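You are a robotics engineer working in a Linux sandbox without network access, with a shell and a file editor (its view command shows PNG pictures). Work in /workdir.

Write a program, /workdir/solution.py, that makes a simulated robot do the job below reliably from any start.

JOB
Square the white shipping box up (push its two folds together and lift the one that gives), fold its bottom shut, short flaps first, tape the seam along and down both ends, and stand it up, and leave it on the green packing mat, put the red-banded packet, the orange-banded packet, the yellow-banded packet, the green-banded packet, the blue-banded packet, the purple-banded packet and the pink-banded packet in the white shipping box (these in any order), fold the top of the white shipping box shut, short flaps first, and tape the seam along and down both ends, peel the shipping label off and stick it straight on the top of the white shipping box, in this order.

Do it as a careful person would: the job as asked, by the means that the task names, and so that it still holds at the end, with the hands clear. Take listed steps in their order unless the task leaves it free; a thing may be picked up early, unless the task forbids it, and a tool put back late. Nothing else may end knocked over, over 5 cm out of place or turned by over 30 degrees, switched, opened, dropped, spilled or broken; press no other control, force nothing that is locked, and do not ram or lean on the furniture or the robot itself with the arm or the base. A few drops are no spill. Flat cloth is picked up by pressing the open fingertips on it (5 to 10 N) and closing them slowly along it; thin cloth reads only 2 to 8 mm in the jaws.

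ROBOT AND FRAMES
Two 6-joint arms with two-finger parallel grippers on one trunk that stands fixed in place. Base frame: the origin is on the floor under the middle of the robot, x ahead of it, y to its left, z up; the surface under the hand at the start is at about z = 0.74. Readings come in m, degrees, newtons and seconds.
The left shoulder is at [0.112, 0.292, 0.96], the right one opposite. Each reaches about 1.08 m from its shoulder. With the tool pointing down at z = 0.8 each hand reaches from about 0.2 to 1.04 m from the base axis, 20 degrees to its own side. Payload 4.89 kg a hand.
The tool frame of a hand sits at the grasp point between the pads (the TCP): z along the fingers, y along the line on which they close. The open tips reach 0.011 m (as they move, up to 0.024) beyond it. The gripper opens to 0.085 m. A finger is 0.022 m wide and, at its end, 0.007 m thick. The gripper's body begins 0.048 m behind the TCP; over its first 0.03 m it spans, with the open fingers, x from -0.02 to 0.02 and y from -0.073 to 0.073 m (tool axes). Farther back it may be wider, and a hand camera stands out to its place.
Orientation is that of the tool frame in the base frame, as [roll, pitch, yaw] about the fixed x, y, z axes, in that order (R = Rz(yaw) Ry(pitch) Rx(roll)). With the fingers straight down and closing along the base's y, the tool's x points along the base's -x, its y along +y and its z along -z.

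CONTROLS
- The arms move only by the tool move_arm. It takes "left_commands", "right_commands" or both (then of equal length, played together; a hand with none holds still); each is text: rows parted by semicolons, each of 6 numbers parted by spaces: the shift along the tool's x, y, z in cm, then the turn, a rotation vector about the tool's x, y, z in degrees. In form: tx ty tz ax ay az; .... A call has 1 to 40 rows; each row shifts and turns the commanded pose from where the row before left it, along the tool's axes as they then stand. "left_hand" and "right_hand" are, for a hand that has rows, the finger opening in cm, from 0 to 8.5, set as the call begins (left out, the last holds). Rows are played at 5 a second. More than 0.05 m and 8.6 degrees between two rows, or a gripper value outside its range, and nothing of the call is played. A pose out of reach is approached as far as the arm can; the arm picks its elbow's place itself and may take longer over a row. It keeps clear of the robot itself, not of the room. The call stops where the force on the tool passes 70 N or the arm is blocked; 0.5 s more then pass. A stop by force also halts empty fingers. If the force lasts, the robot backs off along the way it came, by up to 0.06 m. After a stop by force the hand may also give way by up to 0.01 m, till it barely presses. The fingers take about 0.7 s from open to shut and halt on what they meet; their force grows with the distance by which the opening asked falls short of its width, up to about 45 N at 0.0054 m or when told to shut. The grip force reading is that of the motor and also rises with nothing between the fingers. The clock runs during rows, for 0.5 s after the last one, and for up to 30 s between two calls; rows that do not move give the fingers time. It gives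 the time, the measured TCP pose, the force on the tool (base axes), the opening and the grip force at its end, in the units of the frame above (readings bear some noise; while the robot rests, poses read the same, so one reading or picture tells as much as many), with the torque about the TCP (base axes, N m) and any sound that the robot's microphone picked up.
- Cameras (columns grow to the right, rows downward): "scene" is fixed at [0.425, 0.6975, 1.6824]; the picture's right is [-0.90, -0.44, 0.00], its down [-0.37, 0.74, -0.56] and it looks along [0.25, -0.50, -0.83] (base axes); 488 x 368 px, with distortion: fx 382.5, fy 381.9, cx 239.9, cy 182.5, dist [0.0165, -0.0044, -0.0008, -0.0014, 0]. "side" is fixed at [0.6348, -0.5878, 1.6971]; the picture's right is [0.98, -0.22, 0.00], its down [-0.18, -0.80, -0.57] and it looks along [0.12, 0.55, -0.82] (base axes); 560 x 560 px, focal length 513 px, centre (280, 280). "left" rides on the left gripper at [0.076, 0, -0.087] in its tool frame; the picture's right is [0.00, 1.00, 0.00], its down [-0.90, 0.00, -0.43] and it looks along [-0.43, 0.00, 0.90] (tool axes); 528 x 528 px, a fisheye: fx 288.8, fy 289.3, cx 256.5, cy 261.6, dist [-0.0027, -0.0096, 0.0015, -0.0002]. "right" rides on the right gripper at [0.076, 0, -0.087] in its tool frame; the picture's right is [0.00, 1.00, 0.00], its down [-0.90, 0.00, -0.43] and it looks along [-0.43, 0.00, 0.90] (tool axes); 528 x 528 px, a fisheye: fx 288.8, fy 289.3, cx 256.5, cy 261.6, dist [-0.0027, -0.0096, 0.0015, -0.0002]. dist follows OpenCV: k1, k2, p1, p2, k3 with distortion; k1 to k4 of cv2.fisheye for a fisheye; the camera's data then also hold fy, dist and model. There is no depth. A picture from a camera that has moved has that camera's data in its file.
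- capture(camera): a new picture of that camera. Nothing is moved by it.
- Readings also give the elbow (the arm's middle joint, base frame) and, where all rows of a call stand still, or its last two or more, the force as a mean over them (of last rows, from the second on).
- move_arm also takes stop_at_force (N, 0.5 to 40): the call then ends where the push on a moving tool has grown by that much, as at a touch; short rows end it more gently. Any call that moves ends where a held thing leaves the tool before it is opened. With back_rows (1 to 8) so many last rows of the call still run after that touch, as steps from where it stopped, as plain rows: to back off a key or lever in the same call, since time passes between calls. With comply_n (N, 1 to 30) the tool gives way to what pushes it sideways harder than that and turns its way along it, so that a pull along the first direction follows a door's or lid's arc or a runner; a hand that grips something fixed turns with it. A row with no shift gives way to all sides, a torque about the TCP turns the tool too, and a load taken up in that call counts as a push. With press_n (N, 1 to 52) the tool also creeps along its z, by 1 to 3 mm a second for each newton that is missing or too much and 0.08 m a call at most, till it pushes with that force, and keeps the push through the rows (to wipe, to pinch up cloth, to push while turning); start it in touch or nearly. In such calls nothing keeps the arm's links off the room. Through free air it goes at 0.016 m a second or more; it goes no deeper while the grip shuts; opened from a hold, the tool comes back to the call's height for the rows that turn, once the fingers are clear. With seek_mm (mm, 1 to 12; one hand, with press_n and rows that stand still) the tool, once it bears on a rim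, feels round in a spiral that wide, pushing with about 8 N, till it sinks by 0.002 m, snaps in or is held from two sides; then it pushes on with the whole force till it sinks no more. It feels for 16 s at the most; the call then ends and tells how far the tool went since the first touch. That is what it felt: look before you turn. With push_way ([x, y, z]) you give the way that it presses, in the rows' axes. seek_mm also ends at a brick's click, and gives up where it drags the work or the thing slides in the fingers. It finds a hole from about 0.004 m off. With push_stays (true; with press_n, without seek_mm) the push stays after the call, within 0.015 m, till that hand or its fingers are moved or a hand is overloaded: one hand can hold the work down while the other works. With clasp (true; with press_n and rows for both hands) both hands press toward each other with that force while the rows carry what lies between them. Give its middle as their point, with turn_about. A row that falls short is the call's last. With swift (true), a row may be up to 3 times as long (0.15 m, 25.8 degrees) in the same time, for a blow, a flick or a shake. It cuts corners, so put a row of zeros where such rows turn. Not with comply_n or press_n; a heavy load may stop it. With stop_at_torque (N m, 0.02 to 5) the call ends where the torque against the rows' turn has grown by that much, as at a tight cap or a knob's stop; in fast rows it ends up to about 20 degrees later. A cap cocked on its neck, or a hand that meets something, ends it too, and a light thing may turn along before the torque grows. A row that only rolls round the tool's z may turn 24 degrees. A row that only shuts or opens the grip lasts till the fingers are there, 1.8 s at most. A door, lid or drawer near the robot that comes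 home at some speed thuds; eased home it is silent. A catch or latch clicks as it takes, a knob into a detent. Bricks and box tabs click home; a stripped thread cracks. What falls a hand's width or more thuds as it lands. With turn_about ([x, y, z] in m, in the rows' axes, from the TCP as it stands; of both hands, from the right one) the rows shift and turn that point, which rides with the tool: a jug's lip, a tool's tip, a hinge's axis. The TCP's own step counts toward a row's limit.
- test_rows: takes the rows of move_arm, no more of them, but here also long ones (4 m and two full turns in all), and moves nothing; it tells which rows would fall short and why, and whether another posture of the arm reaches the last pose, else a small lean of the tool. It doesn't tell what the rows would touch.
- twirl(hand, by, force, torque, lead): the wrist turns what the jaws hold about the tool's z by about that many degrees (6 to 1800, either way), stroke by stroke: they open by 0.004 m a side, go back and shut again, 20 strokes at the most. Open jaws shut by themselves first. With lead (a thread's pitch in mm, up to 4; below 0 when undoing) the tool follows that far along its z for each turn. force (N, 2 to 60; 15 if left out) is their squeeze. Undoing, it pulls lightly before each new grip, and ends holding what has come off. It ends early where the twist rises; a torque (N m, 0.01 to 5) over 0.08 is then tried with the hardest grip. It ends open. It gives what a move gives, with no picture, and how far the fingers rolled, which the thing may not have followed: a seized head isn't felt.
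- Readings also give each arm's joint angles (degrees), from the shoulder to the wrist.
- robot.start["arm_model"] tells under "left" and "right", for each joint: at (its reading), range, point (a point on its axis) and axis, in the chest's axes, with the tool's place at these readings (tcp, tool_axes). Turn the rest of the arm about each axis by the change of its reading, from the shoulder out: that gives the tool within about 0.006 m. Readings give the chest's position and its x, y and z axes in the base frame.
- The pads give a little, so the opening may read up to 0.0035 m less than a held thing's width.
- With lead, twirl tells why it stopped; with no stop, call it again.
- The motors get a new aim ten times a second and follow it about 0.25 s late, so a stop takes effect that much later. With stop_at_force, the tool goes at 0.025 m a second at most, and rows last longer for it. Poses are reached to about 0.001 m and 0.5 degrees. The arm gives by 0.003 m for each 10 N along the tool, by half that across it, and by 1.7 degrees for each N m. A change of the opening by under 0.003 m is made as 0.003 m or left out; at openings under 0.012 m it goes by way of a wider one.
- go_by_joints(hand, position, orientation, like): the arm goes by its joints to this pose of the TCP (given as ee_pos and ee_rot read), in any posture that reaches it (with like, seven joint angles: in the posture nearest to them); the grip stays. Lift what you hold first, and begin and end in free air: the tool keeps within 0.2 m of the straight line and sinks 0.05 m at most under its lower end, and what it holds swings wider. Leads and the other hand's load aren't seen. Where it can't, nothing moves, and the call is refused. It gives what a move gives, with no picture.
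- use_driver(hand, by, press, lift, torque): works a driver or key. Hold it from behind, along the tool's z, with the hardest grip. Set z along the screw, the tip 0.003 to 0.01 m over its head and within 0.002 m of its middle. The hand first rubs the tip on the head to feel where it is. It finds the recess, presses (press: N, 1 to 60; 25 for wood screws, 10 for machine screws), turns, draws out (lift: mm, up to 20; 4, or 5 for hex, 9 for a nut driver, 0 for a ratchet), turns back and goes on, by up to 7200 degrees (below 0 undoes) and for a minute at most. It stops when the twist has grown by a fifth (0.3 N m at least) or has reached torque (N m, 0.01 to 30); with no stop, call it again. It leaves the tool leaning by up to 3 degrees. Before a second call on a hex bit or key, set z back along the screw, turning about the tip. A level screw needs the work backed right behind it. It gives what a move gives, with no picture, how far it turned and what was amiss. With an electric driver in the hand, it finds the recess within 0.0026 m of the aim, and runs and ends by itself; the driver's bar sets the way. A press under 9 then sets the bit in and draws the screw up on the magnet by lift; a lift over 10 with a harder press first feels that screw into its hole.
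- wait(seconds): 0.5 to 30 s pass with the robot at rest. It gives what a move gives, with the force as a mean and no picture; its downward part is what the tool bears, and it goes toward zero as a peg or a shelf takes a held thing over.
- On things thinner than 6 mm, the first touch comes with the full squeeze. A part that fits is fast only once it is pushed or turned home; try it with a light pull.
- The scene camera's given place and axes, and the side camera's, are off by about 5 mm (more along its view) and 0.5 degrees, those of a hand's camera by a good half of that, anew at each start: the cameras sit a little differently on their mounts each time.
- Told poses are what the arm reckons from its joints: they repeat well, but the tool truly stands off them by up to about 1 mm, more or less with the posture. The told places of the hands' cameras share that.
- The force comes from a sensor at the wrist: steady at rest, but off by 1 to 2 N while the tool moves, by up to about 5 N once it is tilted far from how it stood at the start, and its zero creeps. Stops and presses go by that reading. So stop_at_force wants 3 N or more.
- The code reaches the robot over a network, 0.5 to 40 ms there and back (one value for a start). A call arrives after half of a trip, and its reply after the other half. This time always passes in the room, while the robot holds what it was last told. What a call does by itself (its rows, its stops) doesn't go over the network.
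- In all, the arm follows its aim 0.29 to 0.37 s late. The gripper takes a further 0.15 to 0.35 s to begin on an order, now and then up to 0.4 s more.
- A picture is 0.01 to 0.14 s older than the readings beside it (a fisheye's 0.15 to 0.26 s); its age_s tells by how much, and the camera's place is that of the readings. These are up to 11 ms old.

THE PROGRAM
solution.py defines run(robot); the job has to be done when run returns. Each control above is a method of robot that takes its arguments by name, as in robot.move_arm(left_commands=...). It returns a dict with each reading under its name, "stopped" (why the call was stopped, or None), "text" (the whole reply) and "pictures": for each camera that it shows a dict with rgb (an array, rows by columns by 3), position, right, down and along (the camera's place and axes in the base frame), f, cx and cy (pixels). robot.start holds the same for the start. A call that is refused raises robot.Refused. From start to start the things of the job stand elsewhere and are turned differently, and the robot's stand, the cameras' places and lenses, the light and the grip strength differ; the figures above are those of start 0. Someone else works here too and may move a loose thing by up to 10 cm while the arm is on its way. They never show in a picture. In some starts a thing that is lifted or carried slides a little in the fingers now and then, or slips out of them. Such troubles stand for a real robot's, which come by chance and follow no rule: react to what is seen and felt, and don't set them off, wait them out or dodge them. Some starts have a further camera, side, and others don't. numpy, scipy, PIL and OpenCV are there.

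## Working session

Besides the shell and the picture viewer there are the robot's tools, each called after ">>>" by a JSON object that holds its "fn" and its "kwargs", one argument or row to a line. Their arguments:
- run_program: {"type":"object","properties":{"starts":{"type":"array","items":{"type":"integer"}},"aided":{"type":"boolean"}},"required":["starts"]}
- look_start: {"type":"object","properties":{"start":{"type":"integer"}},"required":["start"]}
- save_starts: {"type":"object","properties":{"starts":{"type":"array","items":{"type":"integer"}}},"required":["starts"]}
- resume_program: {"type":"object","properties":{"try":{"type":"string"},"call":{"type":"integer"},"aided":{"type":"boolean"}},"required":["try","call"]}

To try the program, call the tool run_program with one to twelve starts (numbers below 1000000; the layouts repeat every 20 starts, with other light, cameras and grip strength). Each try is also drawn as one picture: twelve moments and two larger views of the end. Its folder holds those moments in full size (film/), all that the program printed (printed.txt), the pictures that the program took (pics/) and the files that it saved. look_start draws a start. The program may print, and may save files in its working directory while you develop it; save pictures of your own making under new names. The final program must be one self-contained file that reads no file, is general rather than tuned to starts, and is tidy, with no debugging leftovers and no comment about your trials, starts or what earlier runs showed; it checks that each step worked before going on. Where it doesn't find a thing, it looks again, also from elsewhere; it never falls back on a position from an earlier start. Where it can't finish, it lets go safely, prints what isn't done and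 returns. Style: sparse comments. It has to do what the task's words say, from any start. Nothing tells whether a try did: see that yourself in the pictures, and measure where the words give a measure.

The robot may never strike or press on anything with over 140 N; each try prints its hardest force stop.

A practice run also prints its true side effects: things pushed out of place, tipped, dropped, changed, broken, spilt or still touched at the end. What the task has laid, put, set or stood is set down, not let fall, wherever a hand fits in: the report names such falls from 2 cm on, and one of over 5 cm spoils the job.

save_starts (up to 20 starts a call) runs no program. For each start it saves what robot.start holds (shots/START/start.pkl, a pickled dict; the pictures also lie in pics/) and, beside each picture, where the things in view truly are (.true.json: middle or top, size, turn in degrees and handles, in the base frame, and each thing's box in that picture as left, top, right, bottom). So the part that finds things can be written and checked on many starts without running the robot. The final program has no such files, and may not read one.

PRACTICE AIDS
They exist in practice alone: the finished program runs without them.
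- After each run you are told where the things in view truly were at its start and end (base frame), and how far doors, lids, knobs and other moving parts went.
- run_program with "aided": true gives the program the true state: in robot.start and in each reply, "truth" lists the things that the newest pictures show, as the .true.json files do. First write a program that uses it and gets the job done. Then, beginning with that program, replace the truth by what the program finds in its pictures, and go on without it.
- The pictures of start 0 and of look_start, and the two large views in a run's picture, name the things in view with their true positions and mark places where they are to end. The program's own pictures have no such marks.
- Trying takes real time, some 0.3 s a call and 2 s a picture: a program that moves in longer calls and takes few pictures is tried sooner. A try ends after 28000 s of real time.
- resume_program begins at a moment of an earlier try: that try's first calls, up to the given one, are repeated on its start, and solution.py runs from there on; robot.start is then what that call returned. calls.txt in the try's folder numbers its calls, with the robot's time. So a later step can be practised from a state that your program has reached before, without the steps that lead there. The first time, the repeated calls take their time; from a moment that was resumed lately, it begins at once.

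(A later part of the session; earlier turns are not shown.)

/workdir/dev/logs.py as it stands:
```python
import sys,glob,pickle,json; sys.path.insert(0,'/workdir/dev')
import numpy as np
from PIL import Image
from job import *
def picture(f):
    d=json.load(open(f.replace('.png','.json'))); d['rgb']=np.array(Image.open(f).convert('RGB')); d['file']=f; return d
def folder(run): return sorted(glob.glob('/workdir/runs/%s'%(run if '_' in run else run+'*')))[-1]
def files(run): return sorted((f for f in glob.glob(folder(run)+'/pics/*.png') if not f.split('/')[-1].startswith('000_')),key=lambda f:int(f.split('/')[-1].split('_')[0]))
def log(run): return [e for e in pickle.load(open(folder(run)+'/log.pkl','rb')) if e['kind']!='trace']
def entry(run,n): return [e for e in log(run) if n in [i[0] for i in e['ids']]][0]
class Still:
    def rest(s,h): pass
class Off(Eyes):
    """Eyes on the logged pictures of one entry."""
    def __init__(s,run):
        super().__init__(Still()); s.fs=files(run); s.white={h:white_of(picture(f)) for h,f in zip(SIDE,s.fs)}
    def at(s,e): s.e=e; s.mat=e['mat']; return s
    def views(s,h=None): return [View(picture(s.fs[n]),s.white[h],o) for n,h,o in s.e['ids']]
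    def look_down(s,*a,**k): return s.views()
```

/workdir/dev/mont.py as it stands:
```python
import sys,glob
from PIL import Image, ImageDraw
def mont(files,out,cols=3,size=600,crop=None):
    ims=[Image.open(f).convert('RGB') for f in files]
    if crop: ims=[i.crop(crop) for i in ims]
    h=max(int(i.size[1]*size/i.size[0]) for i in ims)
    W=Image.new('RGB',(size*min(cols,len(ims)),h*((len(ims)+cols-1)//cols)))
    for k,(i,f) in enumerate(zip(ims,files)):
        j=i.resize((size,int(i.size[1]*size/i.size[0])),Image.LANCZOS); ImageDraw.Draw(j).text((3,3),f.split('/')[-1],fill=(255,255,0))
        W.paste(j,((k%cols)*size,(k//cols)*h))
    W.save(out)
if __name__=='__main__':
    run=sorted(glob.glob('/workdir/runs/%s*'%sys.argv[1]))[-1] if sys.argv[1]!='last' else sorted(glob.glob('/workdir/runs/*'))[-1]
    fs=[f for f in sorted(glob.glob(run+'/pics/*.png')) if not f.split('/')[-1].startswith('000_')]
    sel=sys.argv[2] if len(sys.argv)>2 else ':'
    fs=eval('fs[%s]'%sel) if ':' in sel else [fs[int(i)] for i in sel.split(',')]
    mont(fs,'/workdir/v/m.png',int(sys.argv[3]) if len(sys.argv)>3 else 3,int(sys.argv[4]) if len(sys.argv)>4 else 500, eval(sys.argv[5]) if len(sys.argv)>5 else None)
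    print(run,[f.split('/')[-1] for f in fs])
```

>>> {"fn": "run_program", "kwargs": {
  "starts": [1000,1001,1003,1005,1007,1008,1011,1014,1016,1017,1018,1019]
}}

```text
start 1000: the program ran to its end; ended at 1222 s after 491 calls; force stops 0; side effects: none; picture: runs/071_start1000/film.png
truly, at the start (base frame, m): white shipping box middle [0.74, 0.135, 0.742], turned -90.0 degrees; green packing mat top [0.748, 0.05, 0.74], turned 90.0 degrees; red-banded packet middle [0.609, 0.363, 0.75], turned -157.0 degrees; white shipping box inside top [0.695, 0.135, 0.828], turned -90.0 degrees; orange-banded packet middle [0.72, 0.345, 0.75], turned -92.0 degrees; yellow-banded packet middle [0.846, 0.328, 0.75], turned 8.0 degrees; green-banded packet middle [0.919, 0.456, 0.75], turned 60.0 degrees; blue-banded packet middle [0.605, 0.477, 0.75], turned -121.0 degrees; purple-banded packet middle [0.745, 0.571, 0.75], turned -177.0 degrees; pink-banded packet middle [0.802, 0.459, 0.75], turned -40.0 degrees; shipping label middle [0.798, -0.415, 0.815], turned -90.0 degrees; white shipping box back bottom flap middle [0.646, -0.035, 0.752], turned to 0.0 degrees (shut 90.0, open 0.0); white shipping box back wall middle [0.74, -0.035, 0.752], turned to 178.0 degrees (shut 90.0, open 0.0); white shipping box front bottom flap middle [0.646, 0.135, 0.742], turned to 0.0 degrees (shut 90.0, open 0.0); blue tape gun middle [0.764, -0.26, 0.769], turned 0.0 degrees; white shipping box back top flap middle [0.834, -0.035, 0.752], turned to 0.0 degrees (shut 90.0, open 0.0)
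truly, at the end (base frame, m): white shipping box middle [0.794, 0.053, 0.792], turned -90.0 degrees; green packing mat top [0.748, 0.05, 0.74], turned 90.0 degrees; red-banded packet middle [0.763, -0.001, 0.757], turned 89.0 degrees; white shipping box inside top [0.707, 0.054, 0.748], turned -90.0 degrees; orange-banded packet middle [0.648, 0.101, 0.757], turned 90.0 degrees; yellow-banded packet middle [0.702, -0.001, 0.757], turned -90.0 degrees; green-banded packet middle [0.706, 0.056, 0.778], turned 91.0 degrees; blue-banded packet middle [0.756, 0.108, 0.757], turned -90.0 degrees; purple-banded packet middle [0.649, 0.0, 0.757], turned 89.0 degrees; pink-banded packet middle [0.703, 0.108, 0.757], turned 90.0 degrees; shipping label middle [0.742, 0.051, 0.845], turned 0.0 degrees; white shipping box left top flap middle [0.709, 0.141, 0.839], turned to 89.9 degrees (shut 90.0, open 0.0)
truly, parts that move: white shipping box back bottom flap turns from 90 (shut) to 0 (open) degrees: 0 at the start, 0 to 90.3 on the way, 90.1 at the end; white shipping box back wall turns from 90 (shut) to 0 (open) degrees: 178 at the start, 56.6 to 178 on the way, 91.3 at the end; white shipping box front bottom flap turns from 90 (shut) to 0 (open) degrees: 0 at the start, 0 to 90.3 on the way, 90 at the end; white shipping box back top flap turns from 90 (shut) to 0 (open) degrees: 0 at the start, -1.5 to 90.3 on the way, 90 at the end; white shipping box left wall turns from 90 (shut) to 0 (open) degrees: 2 at the start, 2 to 134.9 on the way, 88.7 at the end; white shipping box left bottom flap turns from 90 (shut) to 0 (open) degrees: 0 at the start, 0 to 144 on the way, 89.7 at the end; white shipping box left top flap turns from 90 (shut) to 0 (open) degrees: 0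 at the start, 0 to 144.7 on the way, 89.9 at the end; white shipping box right wall turns from 90 (shut) to 0 (open) degrees: 2 at the start, 2 to 134.9 on the way, 88.7 at the end

start 1001: the program ran to its end; ended at 1160 s after 487 calls; force stops 0; side effects: none; picture: runs/071_start1001/film.png
truly, at the start (base frame, m): white shipping box middle [0.629, 0.098, 0.742], turned -75.0 degrees; green packing mat top [0.698, 0.05, 0.74], turned 90.0 degrees; red-banded packet middle [0.637, 0.345, 0.75], turned -121.0 degrees; white shipping box inside top [0.586, 0.086, 0.828], turned -75.0 degrees; orange-banded packet middle [0.543, 0.415, 0.75], turned -85.0 degrees; yellow-banded packet middle [0.906, 0.51, 0.75], turned 75.0 degrees; green-banded packet middle [0.774, 0.362, 0.75], turned -143.0 degrees; blue-banded packet middle [0.577, 0.577, 0.75], turned -75.0 degrees; purple-banded packet middle [0.679, 0.48, 0.75], turned -113.0 degrees; pink-banded packet middle [0.771, 0.507, 0.75], turned -96.0 degrees; shipping label middle [0.692, -0.428, 0.815], turned -106.0 degrees; white shipping box back bottom flap middle [0.583, -0.091, 0.752], turned to 0.0 degrees (shut 90.0, open 0.0); white shipping box back wall middle [0.674, -0.066, 0.752], turned to 178.0 degrees (shut 90.0, open 0.0); white shipping box front bottom flap middle [0.539, 0.073, 0.742], turned to 0.0 degrees (shut 90.0, open 0.0); white shipping box left bottom flap middle [0.53, 0.118, 0.749], turned to 0.0 degrees (shut 90.0, open 0.0); white shipping box left wall middle [0.617, 0.142, 0.749], turned to 2.0 degrees (shut 90.0, open 0.0)
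truly, at the end (base frame, m): white shipping box middle [0.745, 0.049, 0.792], turned -90.0 degrees; red-banded packet middle [0.596, 0.097, 0.757], turned -90.0 degrees; orange-banded packet middle [0.706, 0.098, 0.757], turned -90.0 degrees; yellow-banded packet middle [0.657, 0.044, 0.777], turned 90.0 degrees; green-banded packet middle [0.653, -0.005, 0.757], turned 89.0 degrees; blue-banded packet middle [0.711, -0.005, 0.757], turned 90.0 degrees; purple-banded packet middle [0.6, -0.006, 0.757], turned 90.0 degrees; pink-banded packet middle [0.652, 0.094, 0.757], turned -91.0 degrees; shipping label middle [0.689, 0.046, 0.845], turned 2.0 degrees; label feeder middle [0.714, -0.435, 0.777], turned -106.0 degrees; white shipping box left top flap middle [0.658, 0.137, 0.839], turned to 89.9 degrees (shut 90.0, open 0.0); white shipping box left wall middle [0.658, 0.181, 0.792], turned to 89.8 degrees (shut 90.0, open 0.0)
truly, parts that move: white shipping box back bottom flap turns from 90 (shut) to 0 (open) degrees: 0 at the start, -1.5 to 90.4 on the way, 90.2 at the end; white shipping box back wall turns from 90 (shut) to 0 (open) degrees: 178 at the start, 45.1 to 178 on the way, 90.2 at the end; white shipping box front bottom flap turns from 90 (shut) to 0 (open) degrees: 0 at the start, -1.5 to 90.4 on the way, 90 at the end; white shipping box left bottom flap turns from 90 (shut) to 0 (open) degrees: 0 at the start, 0 to 150.2 on the way, 89.7 at the end; white shipping box left wall turns from 90 (shut) to 0 (open) degrees: 2 at the start, 2 to 117 on the way, 89.8 at the end; white shipping box left top flap turns from 90 (shut) to 0 (open) degrees: 0 at the start, 0 to 142.6 on the way, 89.9 at the end; white shipping box front top flap turns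 from 90 (shut) to 0 (open) degrees: 0 at the start, 0 to 90.3 on the way, 90.2 at the end; white shipping box back top flap turns from 90 (shut) to 0 (open) degrees: 0 at the start, -1.5 to 90.3 on the way, 90.1 at the end

start 1003: the program ran to its end; ended at 1169 s after 482 calls; force stops 0; side effects: none; picture: runs/071_start1003/film.png
truly, at the start (base frame, m): white shipping box middle [0.693, 0.085, 0.742], turned -88.0 degrees; green packing mat top [0.698, 0.0, 0.74], turned 90.0 degrees; red-banded packet middle [0.615, 0.313, 0.75], turned 3.0 degrees; white shipping box inside top [0.648, 0.083, 0.828], turned -88.0 degrees; orange-banded packet middle [0.768, 0.288, 0.75], turned -59.0 degrees; yellow-banded packet middle [0.709, 0.507, 0.75], turned 179.0 degrees; green-banded packet middle [0.94, 0.316, 0.75], turned 66.0 degrees; blue-banded packet middle [0.587, 0.409, 0.75], turned 74.0 degrees; purple-banded packet middle [0.726, 0.41, 0.75], turned -83.0 degrees; pink-banded packet middle [0.907, 0.486, 0.75], turned -132.0 degrees; shipping label middle [0.855, -0.45, 0.815], turned -89.0 degrees; white shipping box back bottom flap middle [0.606, -0.089, 0.752], turned to 0.0 degrees (shut 90.0, open 0.0); white shipping box right bottom flap middle [0.611, -0.134, 0.745], turned to -0.0 degrees (shut 90.0, open 0.0); white shipping box back wall middle [0.699, -0.085, 0.752], turned to 178.0 degrees (shut 90.0, open 0.0); white shipping box right wall middle [0.701, -0.13, 0.745], turned to 2.0 degrees (shut 90.0, open 0.0); white shipping box front bottom flap middle [0.599, 0.081, 0.742], turned to 0.0 degrees (shut 90.0, open 0.0)
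truly, at the end (base frame, m): white shipping box middle [0.744, -0.002, 0.792], turned -90.0 degrees; green packing mat top [0.698, 0.0, 0.74], turned 90.0 degrees; red-banded packet middle [0.708, -0.056, 0.757], turned -93.0 degrees; white shipping box inside top [0.658, -0.001, 0.748], turned -90.0 degrees; orange-banded packet middle [0.654, 0.047, 0.757], turned 89.0 degrees; yellow-banded packet middle [0.594, 0.046, 0.757], turned -90.0 degrees; green-banded packet middle [0.673, -0.007, 0.771], turned 88.0 degrees; blue-banded packet middle [0.714, 0.046, 0.757], turned 91.0 degrees; purple-banded packet middle [0.6, -0.054, 0.757], turned 90.0 degrees; pink-banded packet middle [0.653, -0.058, 0.757], turned 90.0 degrees; shipping label middle [0.688, -0.001, 0.845], turned 0.0 degrees; blue tape gun middle [0.696, -0.302, 0.769], turned 4.0 degrees
truly, parts that move: white shipping box back bottom flap turns from 90 (shut) to 0 (open) degrees: 0 at the start, 0 to 90.3 on the way, 90.2 at the end; white shipping box right bottom flap turns from 90 (shut) to 0 (open) degrees: -0 at the start, -0 to 142.5 on the way, 89.7 at the end; white shipping box back wall turns from 90 (shut) to 0 (open) degrees: 178 at the start, 54.2 to 178 on the way, 91 at the end; white shipping box right wall turns from 90 (shut) to 0 (open) degrees: 2 at the start, 2 to 135 on the way, 89 at the end; white shipping box front bottom flap turns from 90 (shut) to 0 (open) degrees: 0 at the start, 0 to 90.3 on the way, 90 at the end; white shipping box left wall turns from 90 (shut) to 0 (open) degrees: 2 at the start, 2 to 93.8 on the way, 89 at the end; white shipping box left top flap turns from 90 (shut) to 0 (open) degrees: 0 at the start, -0.1 to 142.7 on the way, 89.9 at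 the end; white shipping box left bottom flap turns from 90 (shut) to 0 (open) degrees: 0 at the start, 0 to 149.1 on the way, 89.7 at the end

start 1005: the program ran to its end; ended at 1168 s after 484 calls; force stops 0; side effects: none; picture: runs/071_start1005/film.png
truly, at the start (base frame, m): white shipping box middle [0.72, 0.095, 0.742], turned -81.0 degrees; green packing mat top [0.698, 0.0, 0.74], turned 90.0 degrees; red-banded packet middle [0.58, 0.299, 0.75], turned 134.0 degrees; white shipping box inside top [0.676, 0.088, 0.828], turned -81.0 degrees; orange-banded packet middle [0.697, 0.305, 0.75], turned -90.0 degrees; yellow-banded packet middle [0.605, 0.543, 0.75], turned -155.0 degrees; green-banded packet middle [0.916, 0.247, 0.75], turned 106.0 degrees; blue-banded packet middle [0.65, 0.434, 0.75], turned 77.0 degrees; purple-banded packet middle [0.809, 0.352, 0.75], turned 86.0 degrees; pink-banded packet middle [0.855, 0.528, 0.75], turned 142.0 degrees; shipping label middle [0.698, -0.454, 0.815], turned -97.0 degrees; white shipping box back bottom flap middle [0.653, -0.087, 0.752], turned to 0.0 degrees (shut 90.0, open 0.0); white shipping box right bottom flap middle [0.663, -0.131, 0.745], turned to -0.0 degrees (shut 90.0, open 0.0); white shipping box back wall middle [0.745, -0.073, 0.752], turned to 178.0 degrees (shut 90.0, open 0.0); white shipping box front bottom flap middle [0.627, 0.081, 0.742], turned to 0.0 degrees (shut 90.0, open 0.0); white shipping box left bottom flap middle [0.624, 0.126, 0.749], turned to 0.0 degrees (shut 90.0, open 0.0)
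truly, at the end (base frame, m): white shipping box middle [0.742, -0.002, 0.792], turned -90.0 degrees; green packing mat top [0.698, 0.0, 0.74], turned 90.0 degrees; red-banded packet middle [0.704, 0.05, 0.757], turned -88.0 degrees; white shipping box inside top [0.656, -0.001, 0.748], turned -90.0 degrees; orange-banded packet middle [0.596, -0.057, 0.757], turned 90.0 degrees; yellow-banded packet middle [0.712, -0.055, 0.757], turned 91.0 degrees; green-banded packet middle [0.669, -0.003, 0.771], turned -88.0 degrees; blue-banded packet middle [0.597, 0.047, 0.757], turned 90.0 degrees; purple-banded packet middle [0.65, 0.047, 0.757], turned 90.0 degrees; pink-banded packet middle [0.652, -0.056, 0.757], turned 91.0 degrees; shipping label middle [0.688, -0.002, 0.845], turned 0.0 degrees; label feeder middle [0.721, -0.457, 0.777], turned -97.0 degrees; blue tape gun middle [0.709, -0.293, 0.769], turned 4.0 degrees
truly, parts that move: white shipping box back bottom flap turns from 90 (shut) to 0 (open) degrees: 0 at the start, 0 to 90.4 on the way, 90.2 at the end; white shipping box right bottom flap turns from 90 (shut) to 0 (open) degrees: -0 at the start, -0 to 142 on the way, 89.7 at the end; white shipping box back wall turns from 90 (shut) to 0 (open) degrees: 178 at the start, 45 to 178 on the way, 90.5 at the end; white shipping box front bottom flap turns from 90 (shut) to 0 (open) degrees: 0 at the start, 0 to 90.4 on the way, 90 at the end; white shipping box left bottom flap turns from 90 (shut) to 0 (open) degrees: 0 at the start, 0 to 151.2 on the way, 89.7 at the end; white shipping box left wall turns from 90 (shut) to 0 (open) degrees: 2 at the start, 2 to 125.4 on the way, 89.5 at the end; white shipping box left top flap turns from 90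 (shut) to 0 (open) degrees: 0 at the start, -0.6 to 143.2 on the way, 89.9 at the end; white shipping box right wall turns from 90 (shut) to 0 (open) degrees: 2 at the start, 2 to 135 on the way, 89.5 at the end

start 1007: the program ran to its end; ended at 1279 s after 508 calls; force stops 0; side effects: none; picture: runs/071_start1007/film.png
truly, at the start (base frame, m): green packing mat top [0.848, 0.05, 0.74], turned 90.0 degrees; red-banded packet middle [0.726, 0.326, 0.75], turned 92.0 degrees; white shipping box inside top [0.795, 0.135, 0.828], turned -90.0 degrees; orange-banded packet middle [1.066, 0.378, 0.75], turned -76.0 degrees; yellow-banded packet middle [0.88, 0.377, 0.75], turned 124.0 degrees; green-banded packet middle [0.976, 0.345, 0.75], turned -93.0 degrees; blue-banded packet middle [0.729, 0.519, 0.75], turned 65.0 degrees; purple-banded packet middle [0.794, 0.337, 0.75], turned 83.0 degrees; pink-banded packet middle [0.867, 0.498, 0.75], turned -163.0 degrees; shipping label middle [0.898, -0.415, 0.815], turned -90.0 degrees; white shipping box back bottom flap middle [0.746, -0.035, 0.752], turned to 0.0 degrees (shut 90.0, open 0.0); white shipping box right bottom flap middle [0.75, -0.08, 0.745], turned to -0.0 degrees (shut 90.0, open 0.0); white shipping box back wall middle [0.84, -0.035, 0.752], turned to 178.0 degrees (shut 90.0, open 0.0); white shipping box front bottom flap middle [0.746, 0.135, 0.742], turned to 0.0 degrees (shut 90.0, open 0.0); white shipping box right wall middle [0.84, -0.08, 0.745], turned to 2.0 degrees (shut 90.0, open 0.0); white shipping box left bottom flap middle [0.75, 0.18, 0.749], turned to 0.0 degrees (shut 90.0, open 0.0)
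truly, at the end (base frame, m): white shipping box middle [0.895, 0.051, 0.792], turned -90.0 degrees; green packing mat top [0.848, 0.05, 0.74], turned 90.0 degrees; red-banded packet middle [0.856, 0.104, 0.757], turned -90.0 degrees; white shipping box inside top [0.809, 0.052, 0.748], turned -90.0 degrees; orange-banded packet middle [0.806, 0.051, 0.778], turned -89.0 degrees; yellow-banded packet middle [0.802, 0.104, 0.757], turned -91.0 degrees; green-banded packet middle [0.807, -0.002, 0.757], turned 90.0 degrees; blue-banded packet middle [0.859, -0.007, 0.757], turned -90.0 degrees; purple-banded packet middle [0.745, 0.102, 0.757], turned -90.0 degrees; pink-banded packet middle [0.753, -0.002, 0.757], turned 90.0 degrees; shipping label middle [0.843, 0.049, 0.845], turned 1.0 degrees
truly, parts that move: white shipping box back bottom flap turns from 90 (shut) to 0 (open) degrees: 0 at the start, 0 to 90.3 on the way, 90.1 at the end; white shipping box right bottom flap turns from 90 (shut) to 0 (open) degrees: -0 at the start, -0 to 146.6 on the way, 89.7 at the end; white shipping box back wall turns from 90 (shut) to 0 (open) degrees: 178 at the start, 45 to 178 on the way, 90.7 at the end; white shipping box front bottom flap turns from 90 (shut) to 0 (open) degrees: 0 at the start, 0 to 90.3 on the way, 90 at the end; white shipping box right wall turns from 90 (shut) to 0 (open) degrees: 2 at the start, 2 to 135 on the way, 89.3 at the end; white shipping box left bottom flap turns from 90 (shut) to 0 (open) degrees: 0 at the start, 0 to 145.1 on the way, 89.7 at the end; white shipping box left wall turns from 90 (shut) to 0 (open) degrees: 2 at the start, 2 to 125 on the way, 89.3 at the end; white shipping box left top flap turns from 90 (shut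) to 0 (open) degrees: 0 at the start, 0 to 144.4 on the way, 89.9 at the end

start 1008: the program ran to its end; ended at 1208 s after 493 calls; force stops 0; side effects: none; picture: runs/071_start1008/film.png
truly, at the start (base frame, m): white shipping box middle [0.675, -0.026, 0.742], turned -88.0 degrees; green packing mat top [0.698, -0.1, 0.74], turned 90.0 degrees; red-banded packet middle [0.592, 0.195, 0.75], turned -87.0 degrees; white shipping box inside top [0.63, -0.027, 0.828], turned -88.0 degrees; orange-banded packet middle [0.712, 0.182, 0.75], turned 105.0 degrees; yellow-banded packet middle [0.827, 0.169, 0.75], turned 32.0 degrees; green-banded packet middle [0.904, 0.288, 0.75], turned 121.0 degrees; blue-banded packet middle [0.601, 0.379, 0.75], turned -35.0 degrees; purple-banded packet middle [0.784, 0.335, 0.75], turned 53.0 degrees; pink-banded packet middle [0.523, 0.208, 0.75], turned -91.0 degrees; shipping label middle [0.629, -0.594, 0.815], turned -89.0 degrees; white shipping box back wall middle [0.681, -0.196, 0.752], turned to 178.0 degrees (shut 90.0, open 0.0); white shipping box right wall middle [0.683, -0.241, 0.745], turned to 2.0 degrees (shut 90.0, open 0.0); white shipping box back top flap middle [0.775, -0.192, 0.752], turned to 0.0 degrees (shut 90.0, open 0.0); white shipping box back bottom flap middle [0.587, -0.199, 0.752], turned to 0.0 degrees (shut 90.0, open 0.0); white shipping box right bottom flap middle [0.593, -0.244, 0.745], turned to -0.0 degrees (shut 90.0, open 0.0)
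truly, at the end (base frame, m): white shipping box middle [0.743, -0.098, 0.792], turned -90.0 degrees; green packing mat top [0.698, -0.1, 0.74], turned 90.0 degrees; red-banded packet middle [0.706, -0.151, 0.757], turned -89.0 degrees; white shipping box inside top [0.656, -0.098, 0.748], turned -90.0 degrees; orange-banded packet middle [0.602, -0.152, 0.757], turned 90.0 degrees; yellow-banded packet middle [0.653, -0.15, 0.757], turned -89.0 degrees; green-banded packet middle [0.655, -0.101, 0.778], turned -88.0 degrees; blue-banded packet middle [0.6, -0.05, 0.757], turned 90.0 degrees; purple-banded packet middle [0.653, -0.05, 0.757], turned 91.0 degrees; pink-banded packet middle [0.711, -0.051, 0.757], turned 90.0 degrees; shipping label middle [0.691, -0.101, 0.845], turned 0.0 degrees; white shipping box right top flap middle [0.655, -0.188, 0.839], turned to 89.9 degrees (shut 90.0, open 0.0); white shipping box right wall middle [0.656, -0.231, 0.792], turned to 88.7 degrees (shut 90.0, open 0.0); label feeder middle [0.652, -0.593, 0.777], turned -89.0 degrees; blue tape gun middle [0.723, -0.41, 0.769], turned 2.0 degrees; white shipping box back top flap middle [0.613, -0.101, 0.843], turned to 90.1 degrees (shut 90.0, open 0.0)
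truly, parts that move: white shipping box back wall turns from 90 (shut) to 0 (open) degrees: 178 at the start, 45 to 178 on the way, 91.3 at the end; white shipping box right wall turns from 90 (shut) to 0 (open) degrees: 2 at the start, 2 to 135 on the way, 88.7 at the end; white shipping box back top flap turns from 90 (shut) to 0 (open) degrees: 0 at the start, 0 to 90.3 on the way, 90.1 at the end; white shipping box back bottom flap turns from 90 (shut) to 0 (open) degrees: 0 at the start, 0 to 90.3 on the way, 90.1 at the end; white shipping box right bottom flap turns from 90 (shut) to 0 (open) degrees: -0 at the start, -0 to 144.5 on the way, 89.7 at the end; white shipping box left wall turns from 90 (shut) to 0 (open) degrees: 2 at the start, 2 to 93.8 on the way, 88.7 at the end; white shipping box left top flap turns from 90 (shut) to 0 (open) degrees: 0 at the start, 0 to 143.5 on the way, 89.9 at the end; white shipping box left bottom flap turns from 90 (shut) to 0 (open) degrees: 0 at the start, 0 to 146.8 on the way, 89.7 at the end

start 1011: the program ran to its end; ended at 1165 s after 481 calls; force stops 0; side effects: none; picture: runs/071_start1011/film.png
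truly, at the start (base frame, m): white shipping box middle [0.691, 0.095, 0.742], turned -87.0 degrees; green packing mat top [0.748, 0.0, 0.74], turned 90.0 degrees; red-banded packet middle [0.609, 0.362, 0.75], turned 85.0 degrees; white shipping box inside top [0.646, 0.093, 0.828], turned -87.0 degrees; orange-banded packet middle [0.701, 0.297, 0.75], turned -75.0 degrees; yellow-banded packet middle [0.803, 0.314, 0.75], turned -69.0 degrees; green-banded packet middle [0.934, 0.348, 0.75], turned -158.0 degrees; blue-banded packet middle [0.677, 0.419, 0.75], turned -93.0 degrees; purple-banded packet middle [0.764, 0.494, 0.75], turned 114.0 degrees; pink-banded packet middle [0.883, 0.503, 0.75], turned -137.0 degrees; shipping label middle [0.83, -0.463, 0.815], turned -119.0 degrees; white shipping box back bottom flap middle [0.605, -0.079, 0.752], turned to 0.0 degrees (shut 90.0, open 0.0); white shipping box right bottom flap middle [0.61, -0.123, 0.745], turned to -0.0 degrees (shut 90.0, open 0.0); white shipping box back wall middle [0.698, -0.074, 0.752], turned to 178.0 degrees (shut 90.0, open 0.0); white shipping box front bottom flap middle [0.597, 0.091, 0.742], turned to 0.0 degrees (shut 90.0, open 0.0); white shipping box right wall middle [0.7, -0.12, 0.745], turned to 2.0 degrees (shut 90.0, open 0.0)
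truly, at the end (base frame, m): white shipping box middle [0.792, 0.003, 0.792], turned -91.0 degrees; green packing mat top [0.748, 0.0, 0.74], turned 90.0 degrees; red-banded packet middle [0.76, 0.056, 0.757], turned 92.0 degrees; white shipping box inside top [0.705, 0.003, 0.748], turned -91.0 degrees; orange-banded packet middle [0.648, 0.054, 0.757], turned 90.0 degrees; yellow-banded packet middle [0.701, 0.055, 0.757], turned 90.0 degrees; green-banded packet middle [0.72, 0.0, 0.771], turned -89.0 degrees; blue-banded packet middle [0.763, -0.05, 0.757], turned 88.0 degrees; purple-banded packet middle [0.649, -0.054, 0.757], turned 89.0 degrees; pink-banded packet middle [0.702, -0.055, 0.757], turned 91.0 degrees; shipping label middle [0.738, 0.003, 0.846], turned 1.0 degrees
truly, parts that move: white shipping box back bottom flap turns from 90 (shut) to 0 (open) degrees: 0 at the start, 0 to 90.3 on the way, 90.1 at the end; white shipping box right bottom flap turns from 90 (shut) to 0 (open) degrees: -0 at the start, -0 to 147.8 on the way, 89.7 at the end; white shipping box back wall turns from 90 (shut) to 0 (open) degrees: 178 at the start, 45 to 178 on the way, 91.5 at the end; white shipping box front bottom flap turns from 90 (shut) to 0 (open) degrees: 0 at the start, 0 to 90.3 on the way, 90 at the end; white shipping box right wall turns from 90 (shut) to 0 (open) degrees: 2 at the start, 2 to 135 on the way, 88.5 at the end; white shipping box left wall turns from 90 (shut) to 0 (open) degrees: 2 at the start, 2 to 124.3 on the way, 88.5 at the end; white shipping box left top flap turns from 90 (shut) to 0 (open) degrees: 0 at the start, 0 to 143.1 on the way, 89.9 at the end; white shipping box back top flap turns from 90 (shut) to 0 (open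) degrees: 0 at the start, -1.1 to 90.3 on the way, 90.1 at the end

start 1014: the program ran to its end; ended at 1293 s after 528 calls; force stops 1, the hardest at 70 N; side effects: none; picture: runs/071_start1014/film.png
truly, at the start (base frame, m): white shipping box middle [0.723, 0.077, 0.742], turned -78.0 degrees; green packing mat top [0.798, 0.0, 0.74], turned 90.0 degrees; red-banded packet middle [0.678, 0.309, 0.75], turned -45.0 degrees; white shipping box inside top [0.679, 0.068, 0.828], turned -78.0 degrees; orange-banded packet middle [0.773, 0.311, 0.75], turned -96.0 degrees; yellow-banded packet middle [0.839, 0.3, 0.75], turned -89.0 degrees; green-banded packet middle [0.973, 0.303, 0.75], turned -106.0 degrees; blue-banded packet middle [0.669, 0.434, 0.75], turned 144.0 degrees; purple-banded packet middle [0.78, 0.428, 0.75], turned -102.0 degrees; pink-banded packet middle [1.01, 0.414, 0.75], turned 16.0 degrees; shipping label middle [0.97, -0.459, 0.815], turned -97.0 degrees; white shipping box back bottom flap middle [0.665, -0.108, 0.752], turned to 0.0 degrees (shut 90.0, open 0.0); white shipping box back wall middle [0.757, -0.09, 0.752], turned to 178.0 degrees (shut 90.0, open 0.0); white shipping box back top flap middle [0.848, -0.071, 0.752], turned to 0.0 degrees (shut 90.0, open 0.0); white shipping box front bottom flap middle [0.631, 0.058, 0.742], turned to 0.0 degrees (shut 90.0, open 0.0); white shipping box left bottom flap middle [0.625, 0.103, 0.749], turned to 0.0 degrees (shut 90.0, open 0.0)
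truly, at the end (base frame, m): white shipping box middle [0.842, 0.005, 0.792], turned -91.0 degrees; red-banded packet middle [0.807, -0.048, 0.757], turned -92.0 degrees; orange-banded packet middle [0.693, 0.059, 0.757], turned -90.0 degrees; yellow-banded packet middle [0.752, 0.052, 0.757], turned 89.0 degrees; blue-banded packet middle [0.807, 0.062, 0.757], turned -86.0 degrees; purple-banded packet middle [0.695, -0.05, 0.757], turned 90.0 degrees; pink-banded packet middle [0.77, 0.005, 0.771], turned 90.0 degrees; shipping label middle [0.794, 0.002, 0.845], turned 0.0 degrees
truly, parts that move: white shipping box back bottom flap turns from 90 (shut) to 0 (open) degrees: 0 at the start, 0 to 90.3 on the way, 90.1 at the end; white shipping box back wall turns from 90 (shut) to 0 (open) degrees: 178 at the start, 45 to 178 on the way, 90.5 at the end; white shipping box back top flap turns from 90 (shut) to 0 (open) degrees: 0 at the start, -1 to 90.3 on the way, 90.1 at the end; white shipping box front bottom flap turns from 90 (shut) to 0 (open) degrees: 0 at the start, 0 to 90.3 on the way, 90 at the end; white shipping box left bottom flap turns from 90 (shut) to 0 (open) degrees: 0 at the start, 0 to 144.3 on the way, 89.7 at the end; white shipping box left wall turns from 90 (shut) to 0 (open) degrees: 2 at the start, 2 to 121.2 on the way, 89.5 at the end; white shipping box left top flap turns from 90 (shut) to 0 (open) degrees: 0 at the start, 0 to 144.8 on the way, 89.9 at the end; white shipping box front top flap turns from 90 (shut) to 0 (open) degrees: 0 at the start, 0 to 90.3 on the way, 90.2 at the end

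start 1016: the program ran to its end; ended at 1273 s after 523 calls; force stops 0; side effects: none; picture: runs/071_start1016/film.png
truly, at the start (base frame, m): white shipping box middle [0.79, 0.135, 0.742], turned -90.0 degrees; green packing mat top [0.798, 0.05, 0.74], turned 90.0 degrees; red-banded packet middle [0.649, 0.334, 0.75], turned -131.0 degrees; white shipping box inside top [0.745, 0.135, 0.828], turned -90.0 degrees; orange-banded packet middle [0.789, 0.329, 0.75], turned -171.0 degrees; yellow-banded packet middle [0.901, 0.332, 0.75], turned -65.0 degrees; green-banded packet middle [0.967, 0.507, 0.75], turned 87.0 degrees; blue-banded packet middle [0.651, 0.503, 0.75], turned 112.0 degrees; purple-banded packet middle [0.775, 0.499, 0.75], turned -73.0 degrees; pink-banded packet middle [0.997, 0.382, 0.75], turned 112.0 degrees; shipping label middle [0.848, -0.415, 0.815], turned -90.0 degrees; white shipping box back bottom flap middle [0.696, -0.035, 0.752], turned to 0.0 degrees (shut 90.0, open 0.0); white shipping box front bottom flap middle [0.696, 0.135, 0.742], turned to 0.0 degrees (shut 90.0, open 0.0); white shipping box back wall middle [0.79, -0.035, 0.752], turned to 178.0 degrees (shut 90.0, open 0.0); white shipping box left bottom flap middle [0.7, 0.18, 0.749], turned to 0.0 degrees (shut 90.0, open 0.0); white shipping box left wall middle [0.79, 0.18, 0.749], turned to 2.0 degrees (shut 90.0, open 0.0)
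truly, at the end (base frame, m): white shipping box middle [0.84, 0.053, 0.792], turned -90.0 degrees; green packing mat top [0.798, 0.05, 0.74], turned 90.0 degrees; red-banded packet middle [0.808, -0.001, 0.757], turned 88.0 degrees; white shipping box inside top [0.753, 0.053, 0.748], turned -90.0 degrees; orange-banded packet middle [0.699, -0.001, 0.757], turned 90.0 degrees; yellow-banded packet middle [0.747, 0.11, 0.757], turned 90.0 degrees; green-banded packet middle [0.75, 0.001, 0.757], turned 91.0 degrees; blue-banded packet middle [0.808, 0.11, 0.757], turned 91.0 degrees; purple-banded packet middle [0.695, 0.101, 0.757], turned 91.0 degrees; pink-banded packet middle [0.767, 0.057, 0.771], turned -90.0 degrees; shipping label middle [0.785, 0.054, 0.846], turned 0.0 degrees
truly, parts that move: white shipping box back bottom flap turns from 90 (shut) to 0 (open) degrees: 0 at the start, 0 to 90.3 on the way, 90.1 at the end; white shipping box front bottom flap turns from 90 (shut) to 0 (open) degrees: 0 at the start, 0 to 90.3 on the way, 90 at the end; white shipping box back wall turns from 90 (shut) to 0 (open) degrees: 178 at the start, 45 to 178 on the way, 91 at the end; white shipping box left bottom flap turns from 90 (shut) to 0 (open) degrees: 0 at the start, 0 to 145.7 on the way, 89.7 at the end; white shipping box left wall turns from 90 (shut) to 0 (open) degrees: 2 at the start, 2 to 124.9 on the way, 89 at the end; white shipping box left top flap turns from 90 (shut) to 0 (open) degrees: 0 at the start, 0 to 144.3 on the way, 89.9 at the end; white shipping box right wall turns from 90 (shut) to 0 (open) degrees: 2 at the start, 2 to 135 on the way, 89 at the end; white shipping box right bottom flap turns from 90 (shut) to 0 (open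) degrees: -0 at the start, -0 to 146.2 on the way, 89.7 at the end

start 1017: the program ran to its end; ended at 1197 s after 495 calls; force stops 0; side effects: none; picture: runs/071_start1017/film.png
truly, at the start (base frame, m): white shipping box middle [0.674, -0.003, 0.742], turned -86.0 degrees; green packing mat top [0.748, -0.1, 0.74], turned 90.0 degrees; red-banded packet middle [0.92, 0.196, 0.75], turned 160.0 degrees; white shipping box inside top [0.63, -0.007, 0.828], turned -86.0 degrees; orange-banded packet middle [0.705, 0.194, 0.75], turned 140.0 degrees; yellow-banded packet middle [0.805, 0.199, 0.75], turned -92.0 degrees; green-banded packet middle [0.938, 0.305, 0.75], turned -147.0 degrees; blue-banded packet middle [0.656, 0.305, 0.75], turned 94.0 degrees; purple-banded packet middle [0.743, 0.35, 0.75], turned 95.0 degrees; pink-banded packet middle [0.834, 0.357, 0.75], turned -95.0 degrees; shipping label middle [0.821, -0.577, 0.815], turned -126.0 degrees; white shipping box right wall middle [0.69, -0.218, 0.745], turned to 2.0 degrees (shut 90.0, open 0.0); white shipping box back wall middle [0.687, -0.173, 0.752], turned to 178.0 degrees (shut 90.0, open 0.0); white shipping box right bottom flap middle [0.601, -0.225, 0.745], turned to -0.0 degrees (shut 90.0, open 0.0); white shipping box right top flap middle [0.78, -0.211, 0.745], turned to -0.0 degrees (shut 90.0, open 0.0); white shipping box back bottom flap middle [0.593, -0.18, 0.752], turned to 0.0 degrees (shut 90.0, open 0.0)
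truly, at the end (base frame, m): white shipping box middle [0.793, -0.103, 0.792], turned -90.0 degrees; green packing mat top [0.748, -0.1, 0.74], turned 90.0 degrees; red-banded packet middle [0.702, -0.157, 0.757], turned 90.0 degrees; white shipping box inside top [0.706, -0.103, 0.748], turned -90.0 degrees; orange-banded packet middle [0.761, -0.157, 0.757], turned 90.0 degrees; yellow-banded packet middle [0.643, -0.156, 0.757], turned -90.0 degrees; green-banded packet middle [0.702, -0.102, 0.778], turned -89.0 degrees; blue-banded packet middle [0.754, -0.05, 0.757], turned -90.0 degrees; purple-banded packet middle [0.65, -0.051, 0.757], turned 90.0 degrees; pink-banded packet middle [0.701, -0.051, 0.757], turned -90.0 degrees; shipping label middle [0.739, -0.103, 0.845], turned 0.0 degrees; white shipping box right top flap middle [0.705, -0.193, 0.839], turned to 89.9 degrees (shut 90.0, open 0.0); white shipping box right wall middle [0.706, -0.236, 0.792], turned to 88.7 degrees (shut 90.0, open 0.0); blue tape gun middle [0.727, -0.403, 0.769], turned -3.0 degrees; white shipping box back top flap middle [0.662, -0.106, 0.843], turned to 90.1 degrees (shut 90.0, open 0.0)
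truly, parts that move: white shipping box right wall turns from 90 (shut) to 0 (open) degrees: 2 at the start, 2 to 135 on the way, 88.7 at the end; white shipping box back wall turns from 90 (shut) to 0 (open) degrees: 178 at the start, 58.5 to 178 on the way, 91.3 at the end; white shipping box right bottom flap turns from 90 (shut) to 0 (open) degrees: -0 at the start, -0 to 145.4 on the way, 89.7 at the end; white shipping box right top flap turns from 90 (shut) to 0 (open) degrees: -0 at the start, -0 to 142.2 on the way, 89.9 at the end; white shipping box back bottom flap turns from 90 (shut) to 0 (open) degrees: 0 at the start, 0 to 90.3 on the way, 90.1 at the end; white shipping box back top flap turns from 90 (shut) to 0 (open) degrees: 0 at the start, 0 to 90.3 on the way, 90.1 at the end; white shipping box left wall turns from 90 (shut) to 0 (open) degrees: 2 at the start, 2 to 121.5 on the way, 88.7 at the end; white shipping box left top flap turns from 90 (shut) to 0 (open) degrees: 0 at the start, 0 to 143 on the way, 89.9 at the end

start 1018: the program ran to its end; ended at 1231 s after 499 calls; force stops 0; side effects: none; picture: runs/071_start1018/film.png
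truly, at the start (base frame, m): white shipping box middle [0.628, 0.161, 0.742], turned -77.0 degrees; green packing mat top [0.698, 0.1, 0.74], turned 90.0 degrees; red-banded packet middle [0.696, 0.409, 0.75], turned -76.0 degrees; white shipping box inside top [0.585, 0.151, 0.828], turned -77.0 degrees; orange-banded packet middle [0.592, 0.36, 0.75], turned 149.0 degrees; yellow-banded packet middle [0.811, 0.599, 0.75], turned -73.0 degrees; green-banded packet middle [0.877, 0.443, 0.75], turned 119.0 degrees; blue-banded packet middle [0.666, 0.627, 0.75], turned 9.0 degrees; purple-banded packet middle [0.594, 0.482, 0.75], turned 117.0 degrees; pink-banded packet middle [0.764, 0.506, 0.75], turned 4.0 degrees; shipping label middle [0.669, -0.412, 0.815], turned -119.0 degrees; white shipping box back bottom flap middle [0.576, -0.026, 0.752], turned to 0.0 degrees (shut 90.0, open 0.0); white shipping box back wall middle [0.668, -0.004, 0.752], turned to 178.0 degrees (shut 90.0, open 0.0); white shipping box front bottom flap middle [0.537, 0.139, 0.742], turned to 0.0 degrees (shut 90.0, open 0.0); white shipping box left bottom flap middle [0.531, 0.184, 0.749], turned to 0.0 degrees (shut 90.0, open 0.0); white shipping box left wall middle [0.618, 0.205, 0.749], turned to 2.0 degrees (shut 90.0, open 0.0)
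truly, at the end (base frame, m): white shipping box middle [0.743, 0.099, 0.792], turned -90.0 degrees; green packing mat top [0.698, 0.1, 0.74], turned 90.0 degrees; red-banded packet middle [0.601, 0.042, 0.757], turned 90.0 degrees; white shipping box inside top [0.657, 0.099, 0.748], turned -90.0 degrees; orange-banded packet middle [0.705, 0.147, 0.757], turned -88.0 degrees; yellow-banded packet middle [0.654, 0.04, 0.757], turned 92.0 degrees; green-banded packet middle [0.67, 0.09, 0.771], turned -87.0 degrees; blue-banded packet middle [0.599, 0.141, 0.757], turned 91.0 degrees; purple-banded packet middle [0.714, 0.045, 0.757], turned 90.0 degrees; pink-banded packet middle [0.652, 0.141, 0.757], turned 90.0 degrees; shipping label middle [0.689, 0.095, 0.846], turned 3.0 degrees; label feeder middle [0.689, -0.424, 0.777], turned -119.0 degrees; white shipping box left top flap middle [0.657, 0.186, 0.839], turned to 89.9 degrees (shut 90.0, open 0.0); white shipping box left wall middle [0.656, 0.23, 0.792], turned to 89.2 degrees (shut 90.0, open 0.0); white shipping box back top flap middle [0.613, 0.097, 0.843], turned to 90.1 degrees (shut 90.0, open 0.0); blue tape gun middle [0.681, -0.229, 0.769], turned 18.0 degrees
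truly, parts that move: white shipping box back bottom flap turns from 90 (shut) to 0 (open) degrees: 0 at the start, 0 to 90.3 on the way, 90.1 at the end; white shipping box back wall turns from 90 (shut) to 0 (open) degrees: 178 at the start, 56.8 to 178 on the way, 90.8 at the end; white shipping box front bottom flap turns from 90 (shut) to 0 (open) degrees: 0 at the start, 0 to 90.3 on the way, 90 at the end; white shipping box left bottom flap turns from 90 (shut) to 0 (open) degrees: 0 at the start, 0 to 144.5 on the way, 89.7 at the end; white shipping box left wall turns from 90 (shut) to 0 (open) degrees: 2 at the start, 2 to 135 on the way, 89.2 at the end; white shipping box left top flap turns from 90 (shut) to 0 (open) degrees: 0 at the start, 0 to 140.9 on the way, 89.9 at the end; white shipping box front top flap turns from 90 (shut) to 0 (open) degrees: 0 at the start, 0 to 90.3 on the way, 90.2 at the end; white shipping box back top flap turns from 90 (shut) to 0 (open) degrees: 0 at the start, -1.4 to 90.3 on the way, 90.1 at the end

start 1019: the program ran to its end; ended at 1280 s after 510 calls; force stops 0; side effects: none; picture: runs/071_start1019/film.png
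truly, at the start (base frame, m): white shipping box middle [0.735, 0.046, 0.742], turned -93.0 degrees; green packing mat top [0.798, -0.05, 0.74], turned 90.0 degrees; red-banded packet middle [0.688, 0.263, 0.75], turned 124.0 degrees; white shipping box inside top [0.69, 0.049, 0.828], turned -93.0 degrees; orange-banded packet middle [0.819, 0.235, 0.75], turned 8.0 degrees; yellow-banded packet middle [1.019, 0.257, 0.75], turned 19.0 degrees; green-banded packet middle [0.923, 0.215, 0.75], turned -82.0 degrees; blue-banded packet middle [0.696, 0.428, 0.75], turned -161.0 degrees; purple-banded packet middle [0.844, 0.363, 0.75], turned -127.0 degrees; pink-banded packet middle [1.005, 0.343, 0.75], turned -7.0 degrees; shipping label middle [0.838, -0.566, 0.815], turned -89.0 degrees; white shipping box back bottom flap middle [0.631, -0.118, 0.752], turned to 0.0 degrees (shut 90.0, open 0.0); white shipping box back wall middle [0.724, -0.123, 0.752], turned to 178.0 degrees (shut 90.0, open 0.0); white shipping box front bottom flap middle [0.641, 0.052, 0.742], turned to 0.0 degrees (shut 90.0, open 0.0); white shipping box back top flap middle [0.818, -0.129, 0.752], turned to 0.0 degrees (shut 90.0, open 0.0); white shipping box left bottom flap middle [0.648, 0.097, 0.749], turned to 0.0 degrees (shut 90.0, open 0.0)
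truly, at the end (base frame, m): white shipping box middle [0.844, -0.049, 0.792], turned -90.0 degrees; green packing mat top [0.798, -0.05, 0.74], turned 90.0 degrees; red-banded packet middle [0.806, -0.001, 0.757], turned -90.0 degrees; white shipping box inside top [0.757, -0.048, 0.748], turned -90.0 degrees; orange-banded packet middle [0.699, -0.003, 0.757], turned 90.0 degrees; yellow-banded packet middle [0.756, -0.056, 0.778], turned 92.0 degrees; green-banded packet middle [0.753, -0.004, 0.757], turned 91.0 degrees; blue-banded packet middle [0.812, -0.102, 0.757], turned 91.0 degrees; purple-banded packet middle [0.702, -0.102, 0.757], turned 90.0 degrees; pink-banded packet middle [0.752, -0.102, 0.757], turned -90.0 degrees; shipping label middle [0.791, -0.051, 0.845], turned 0.0 degrees
truly, parts that move: white shipping box back bottom flap turns from 90 (shut) to 0 (open) degrees: 0 at the start, 0 to 90.3 on the way, 90.1 at the end; white shipping box back wall turns from 90 (shut) to 0 (open) degrees: 178 at the start, 45 to 178 on the way, 91.2 at the end; white shipping box front bottom flap turns from 90 (shut) to 0 (open) degrees: 0 at the start, 0 to 90.3 on the way, 90 at the end; white shipping box back top flap turns from 90 (shut) to 0 (open) degrees: 0 at the start, 0 to 90.3 on the way, 90.1 at the end; white shipping box left bottom flap turns from 90 (shut) to 0 (open) degrees: 0 at the start, 0 to 146.3 on the way, 89.7 at the end; white shipping box left wall turns from 90 (shut) to 0 (open) degrees: 2 at the start, 2 to 124.1 on the way, 88.8 at the end; white shipping box left top flap turns from 90 (shut) to 0 (open) degrees: 0 at the start, 0 to 143 on the way, 89.9 at the end; white shipping box front top flap turns from 90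 (shut) to 0 (open) degrees: 0 at the start, 0 to 90.3 on the way, 90.1 at the end
```

```bash
cd /workdir; for d in runs/071_*; do echo "== $d"; cat $d/printed.txt; done; ls runs/071_start1000 runs/071_start1000/film; ls runs/071_start1000/pics | wc -l
```

```text
== runs/071_start1000
== runs/071_start1001
== runs/071_start1003
== runs/071_start1005
== runs/071_start1007
== runs/071_start1008
== runs/071_start1011
== runs/071_start1014
== runs/071_start1016
== runs/071_start1017
== runs/071_start1018
== runs/071_start1019
runs/071_start1000:
calls.txt
film
film.png
pics
printed.txt
solution.py

runs/071_start1000/film:
00_0s.png
01_42s.png
02_88s.png
03_132s.png
04_207s.png
05_295s.png
06_416s.png
07_574s.png
08_791s.png
09_929s.png
10_1086s.png
11_1222s.png
220
```

View /workdir/runs/071_start1000/film.png

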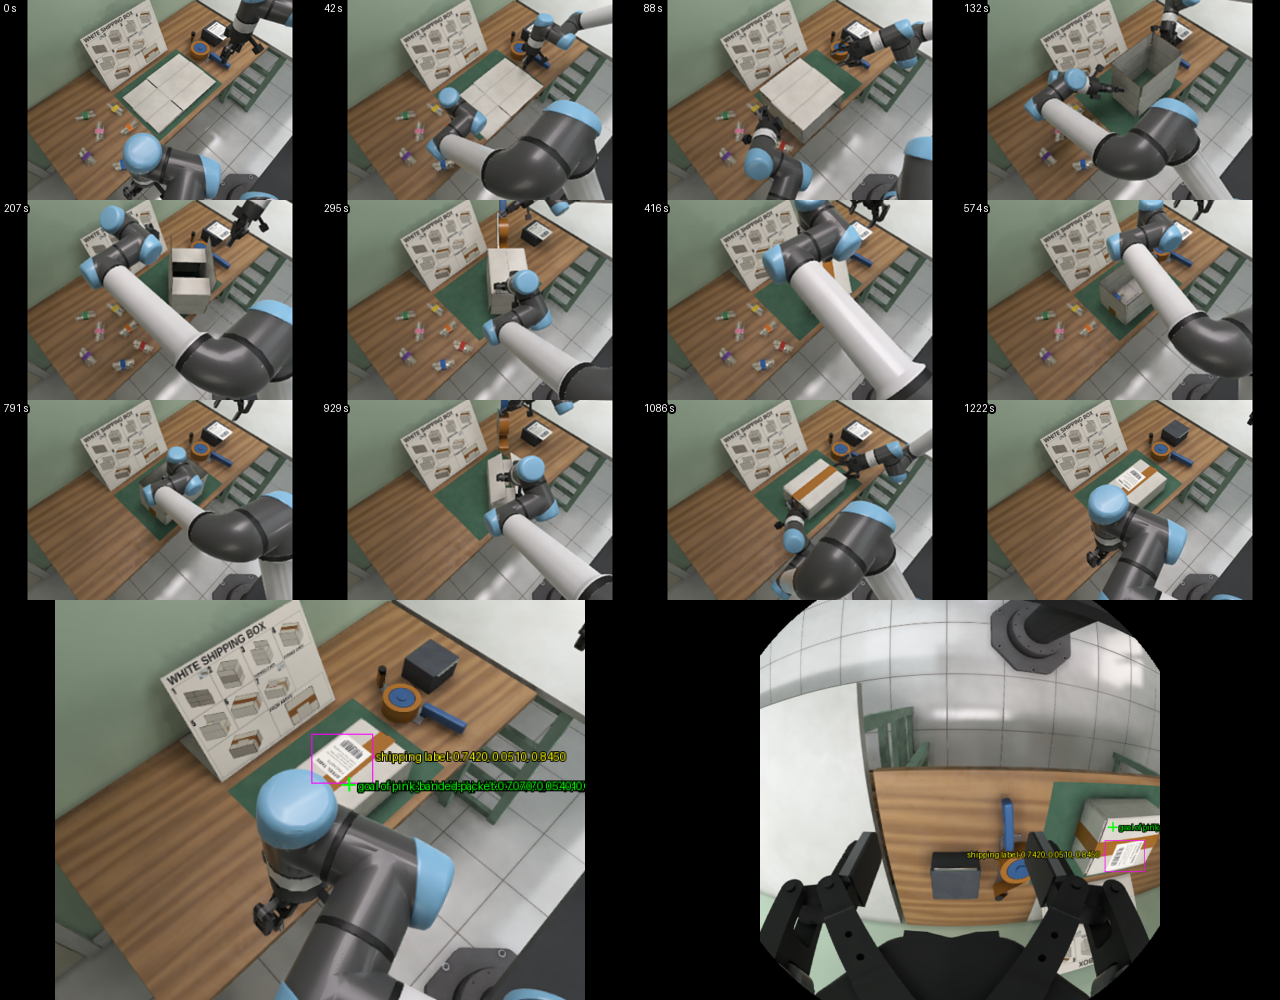

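```bash
cd /workdir && head -5 runs/071_start1014/calls.txt | cut -c1-300; grep -n -i "force\b\|70 N\|stop" runs/071_start1014/calls.txt | cut -c1-260 | head -40; ls runs/071_start1014/pics | head -20; cat dev/pic.py
```

```text
1 4.1 s move_arm
2 4.1 s capture
3 4.2 s capture
4 6.5 s move_arm
5 6.5 s capture
000_left.json
000_left.png
000_right.json
000_right.png
000_scene.json
000_scene.png
000_side.json
000_side.png
002_left.json
002_left.png
003_right.json
003_right.png
006_left.json
006_left.png
007_right.json
007_right.png
009_left.json
009_left.png
010_right.json
010_right.png
import sys; sys.path.insert(0,'/workdir/dev')
from logs import *
from mont import mont
fs=files(sys.argv[1]); ns=[int(n) for n in sys.argv[2].split(',')]
mont([fs[n] for n in ns],'/workdir/v/m.png',min(len(ns),int(sys.argv[3]) if len(sys.argv)>3 else 3),int(sys.argv[4]) if len(sys.argv)>4 else 480)
```

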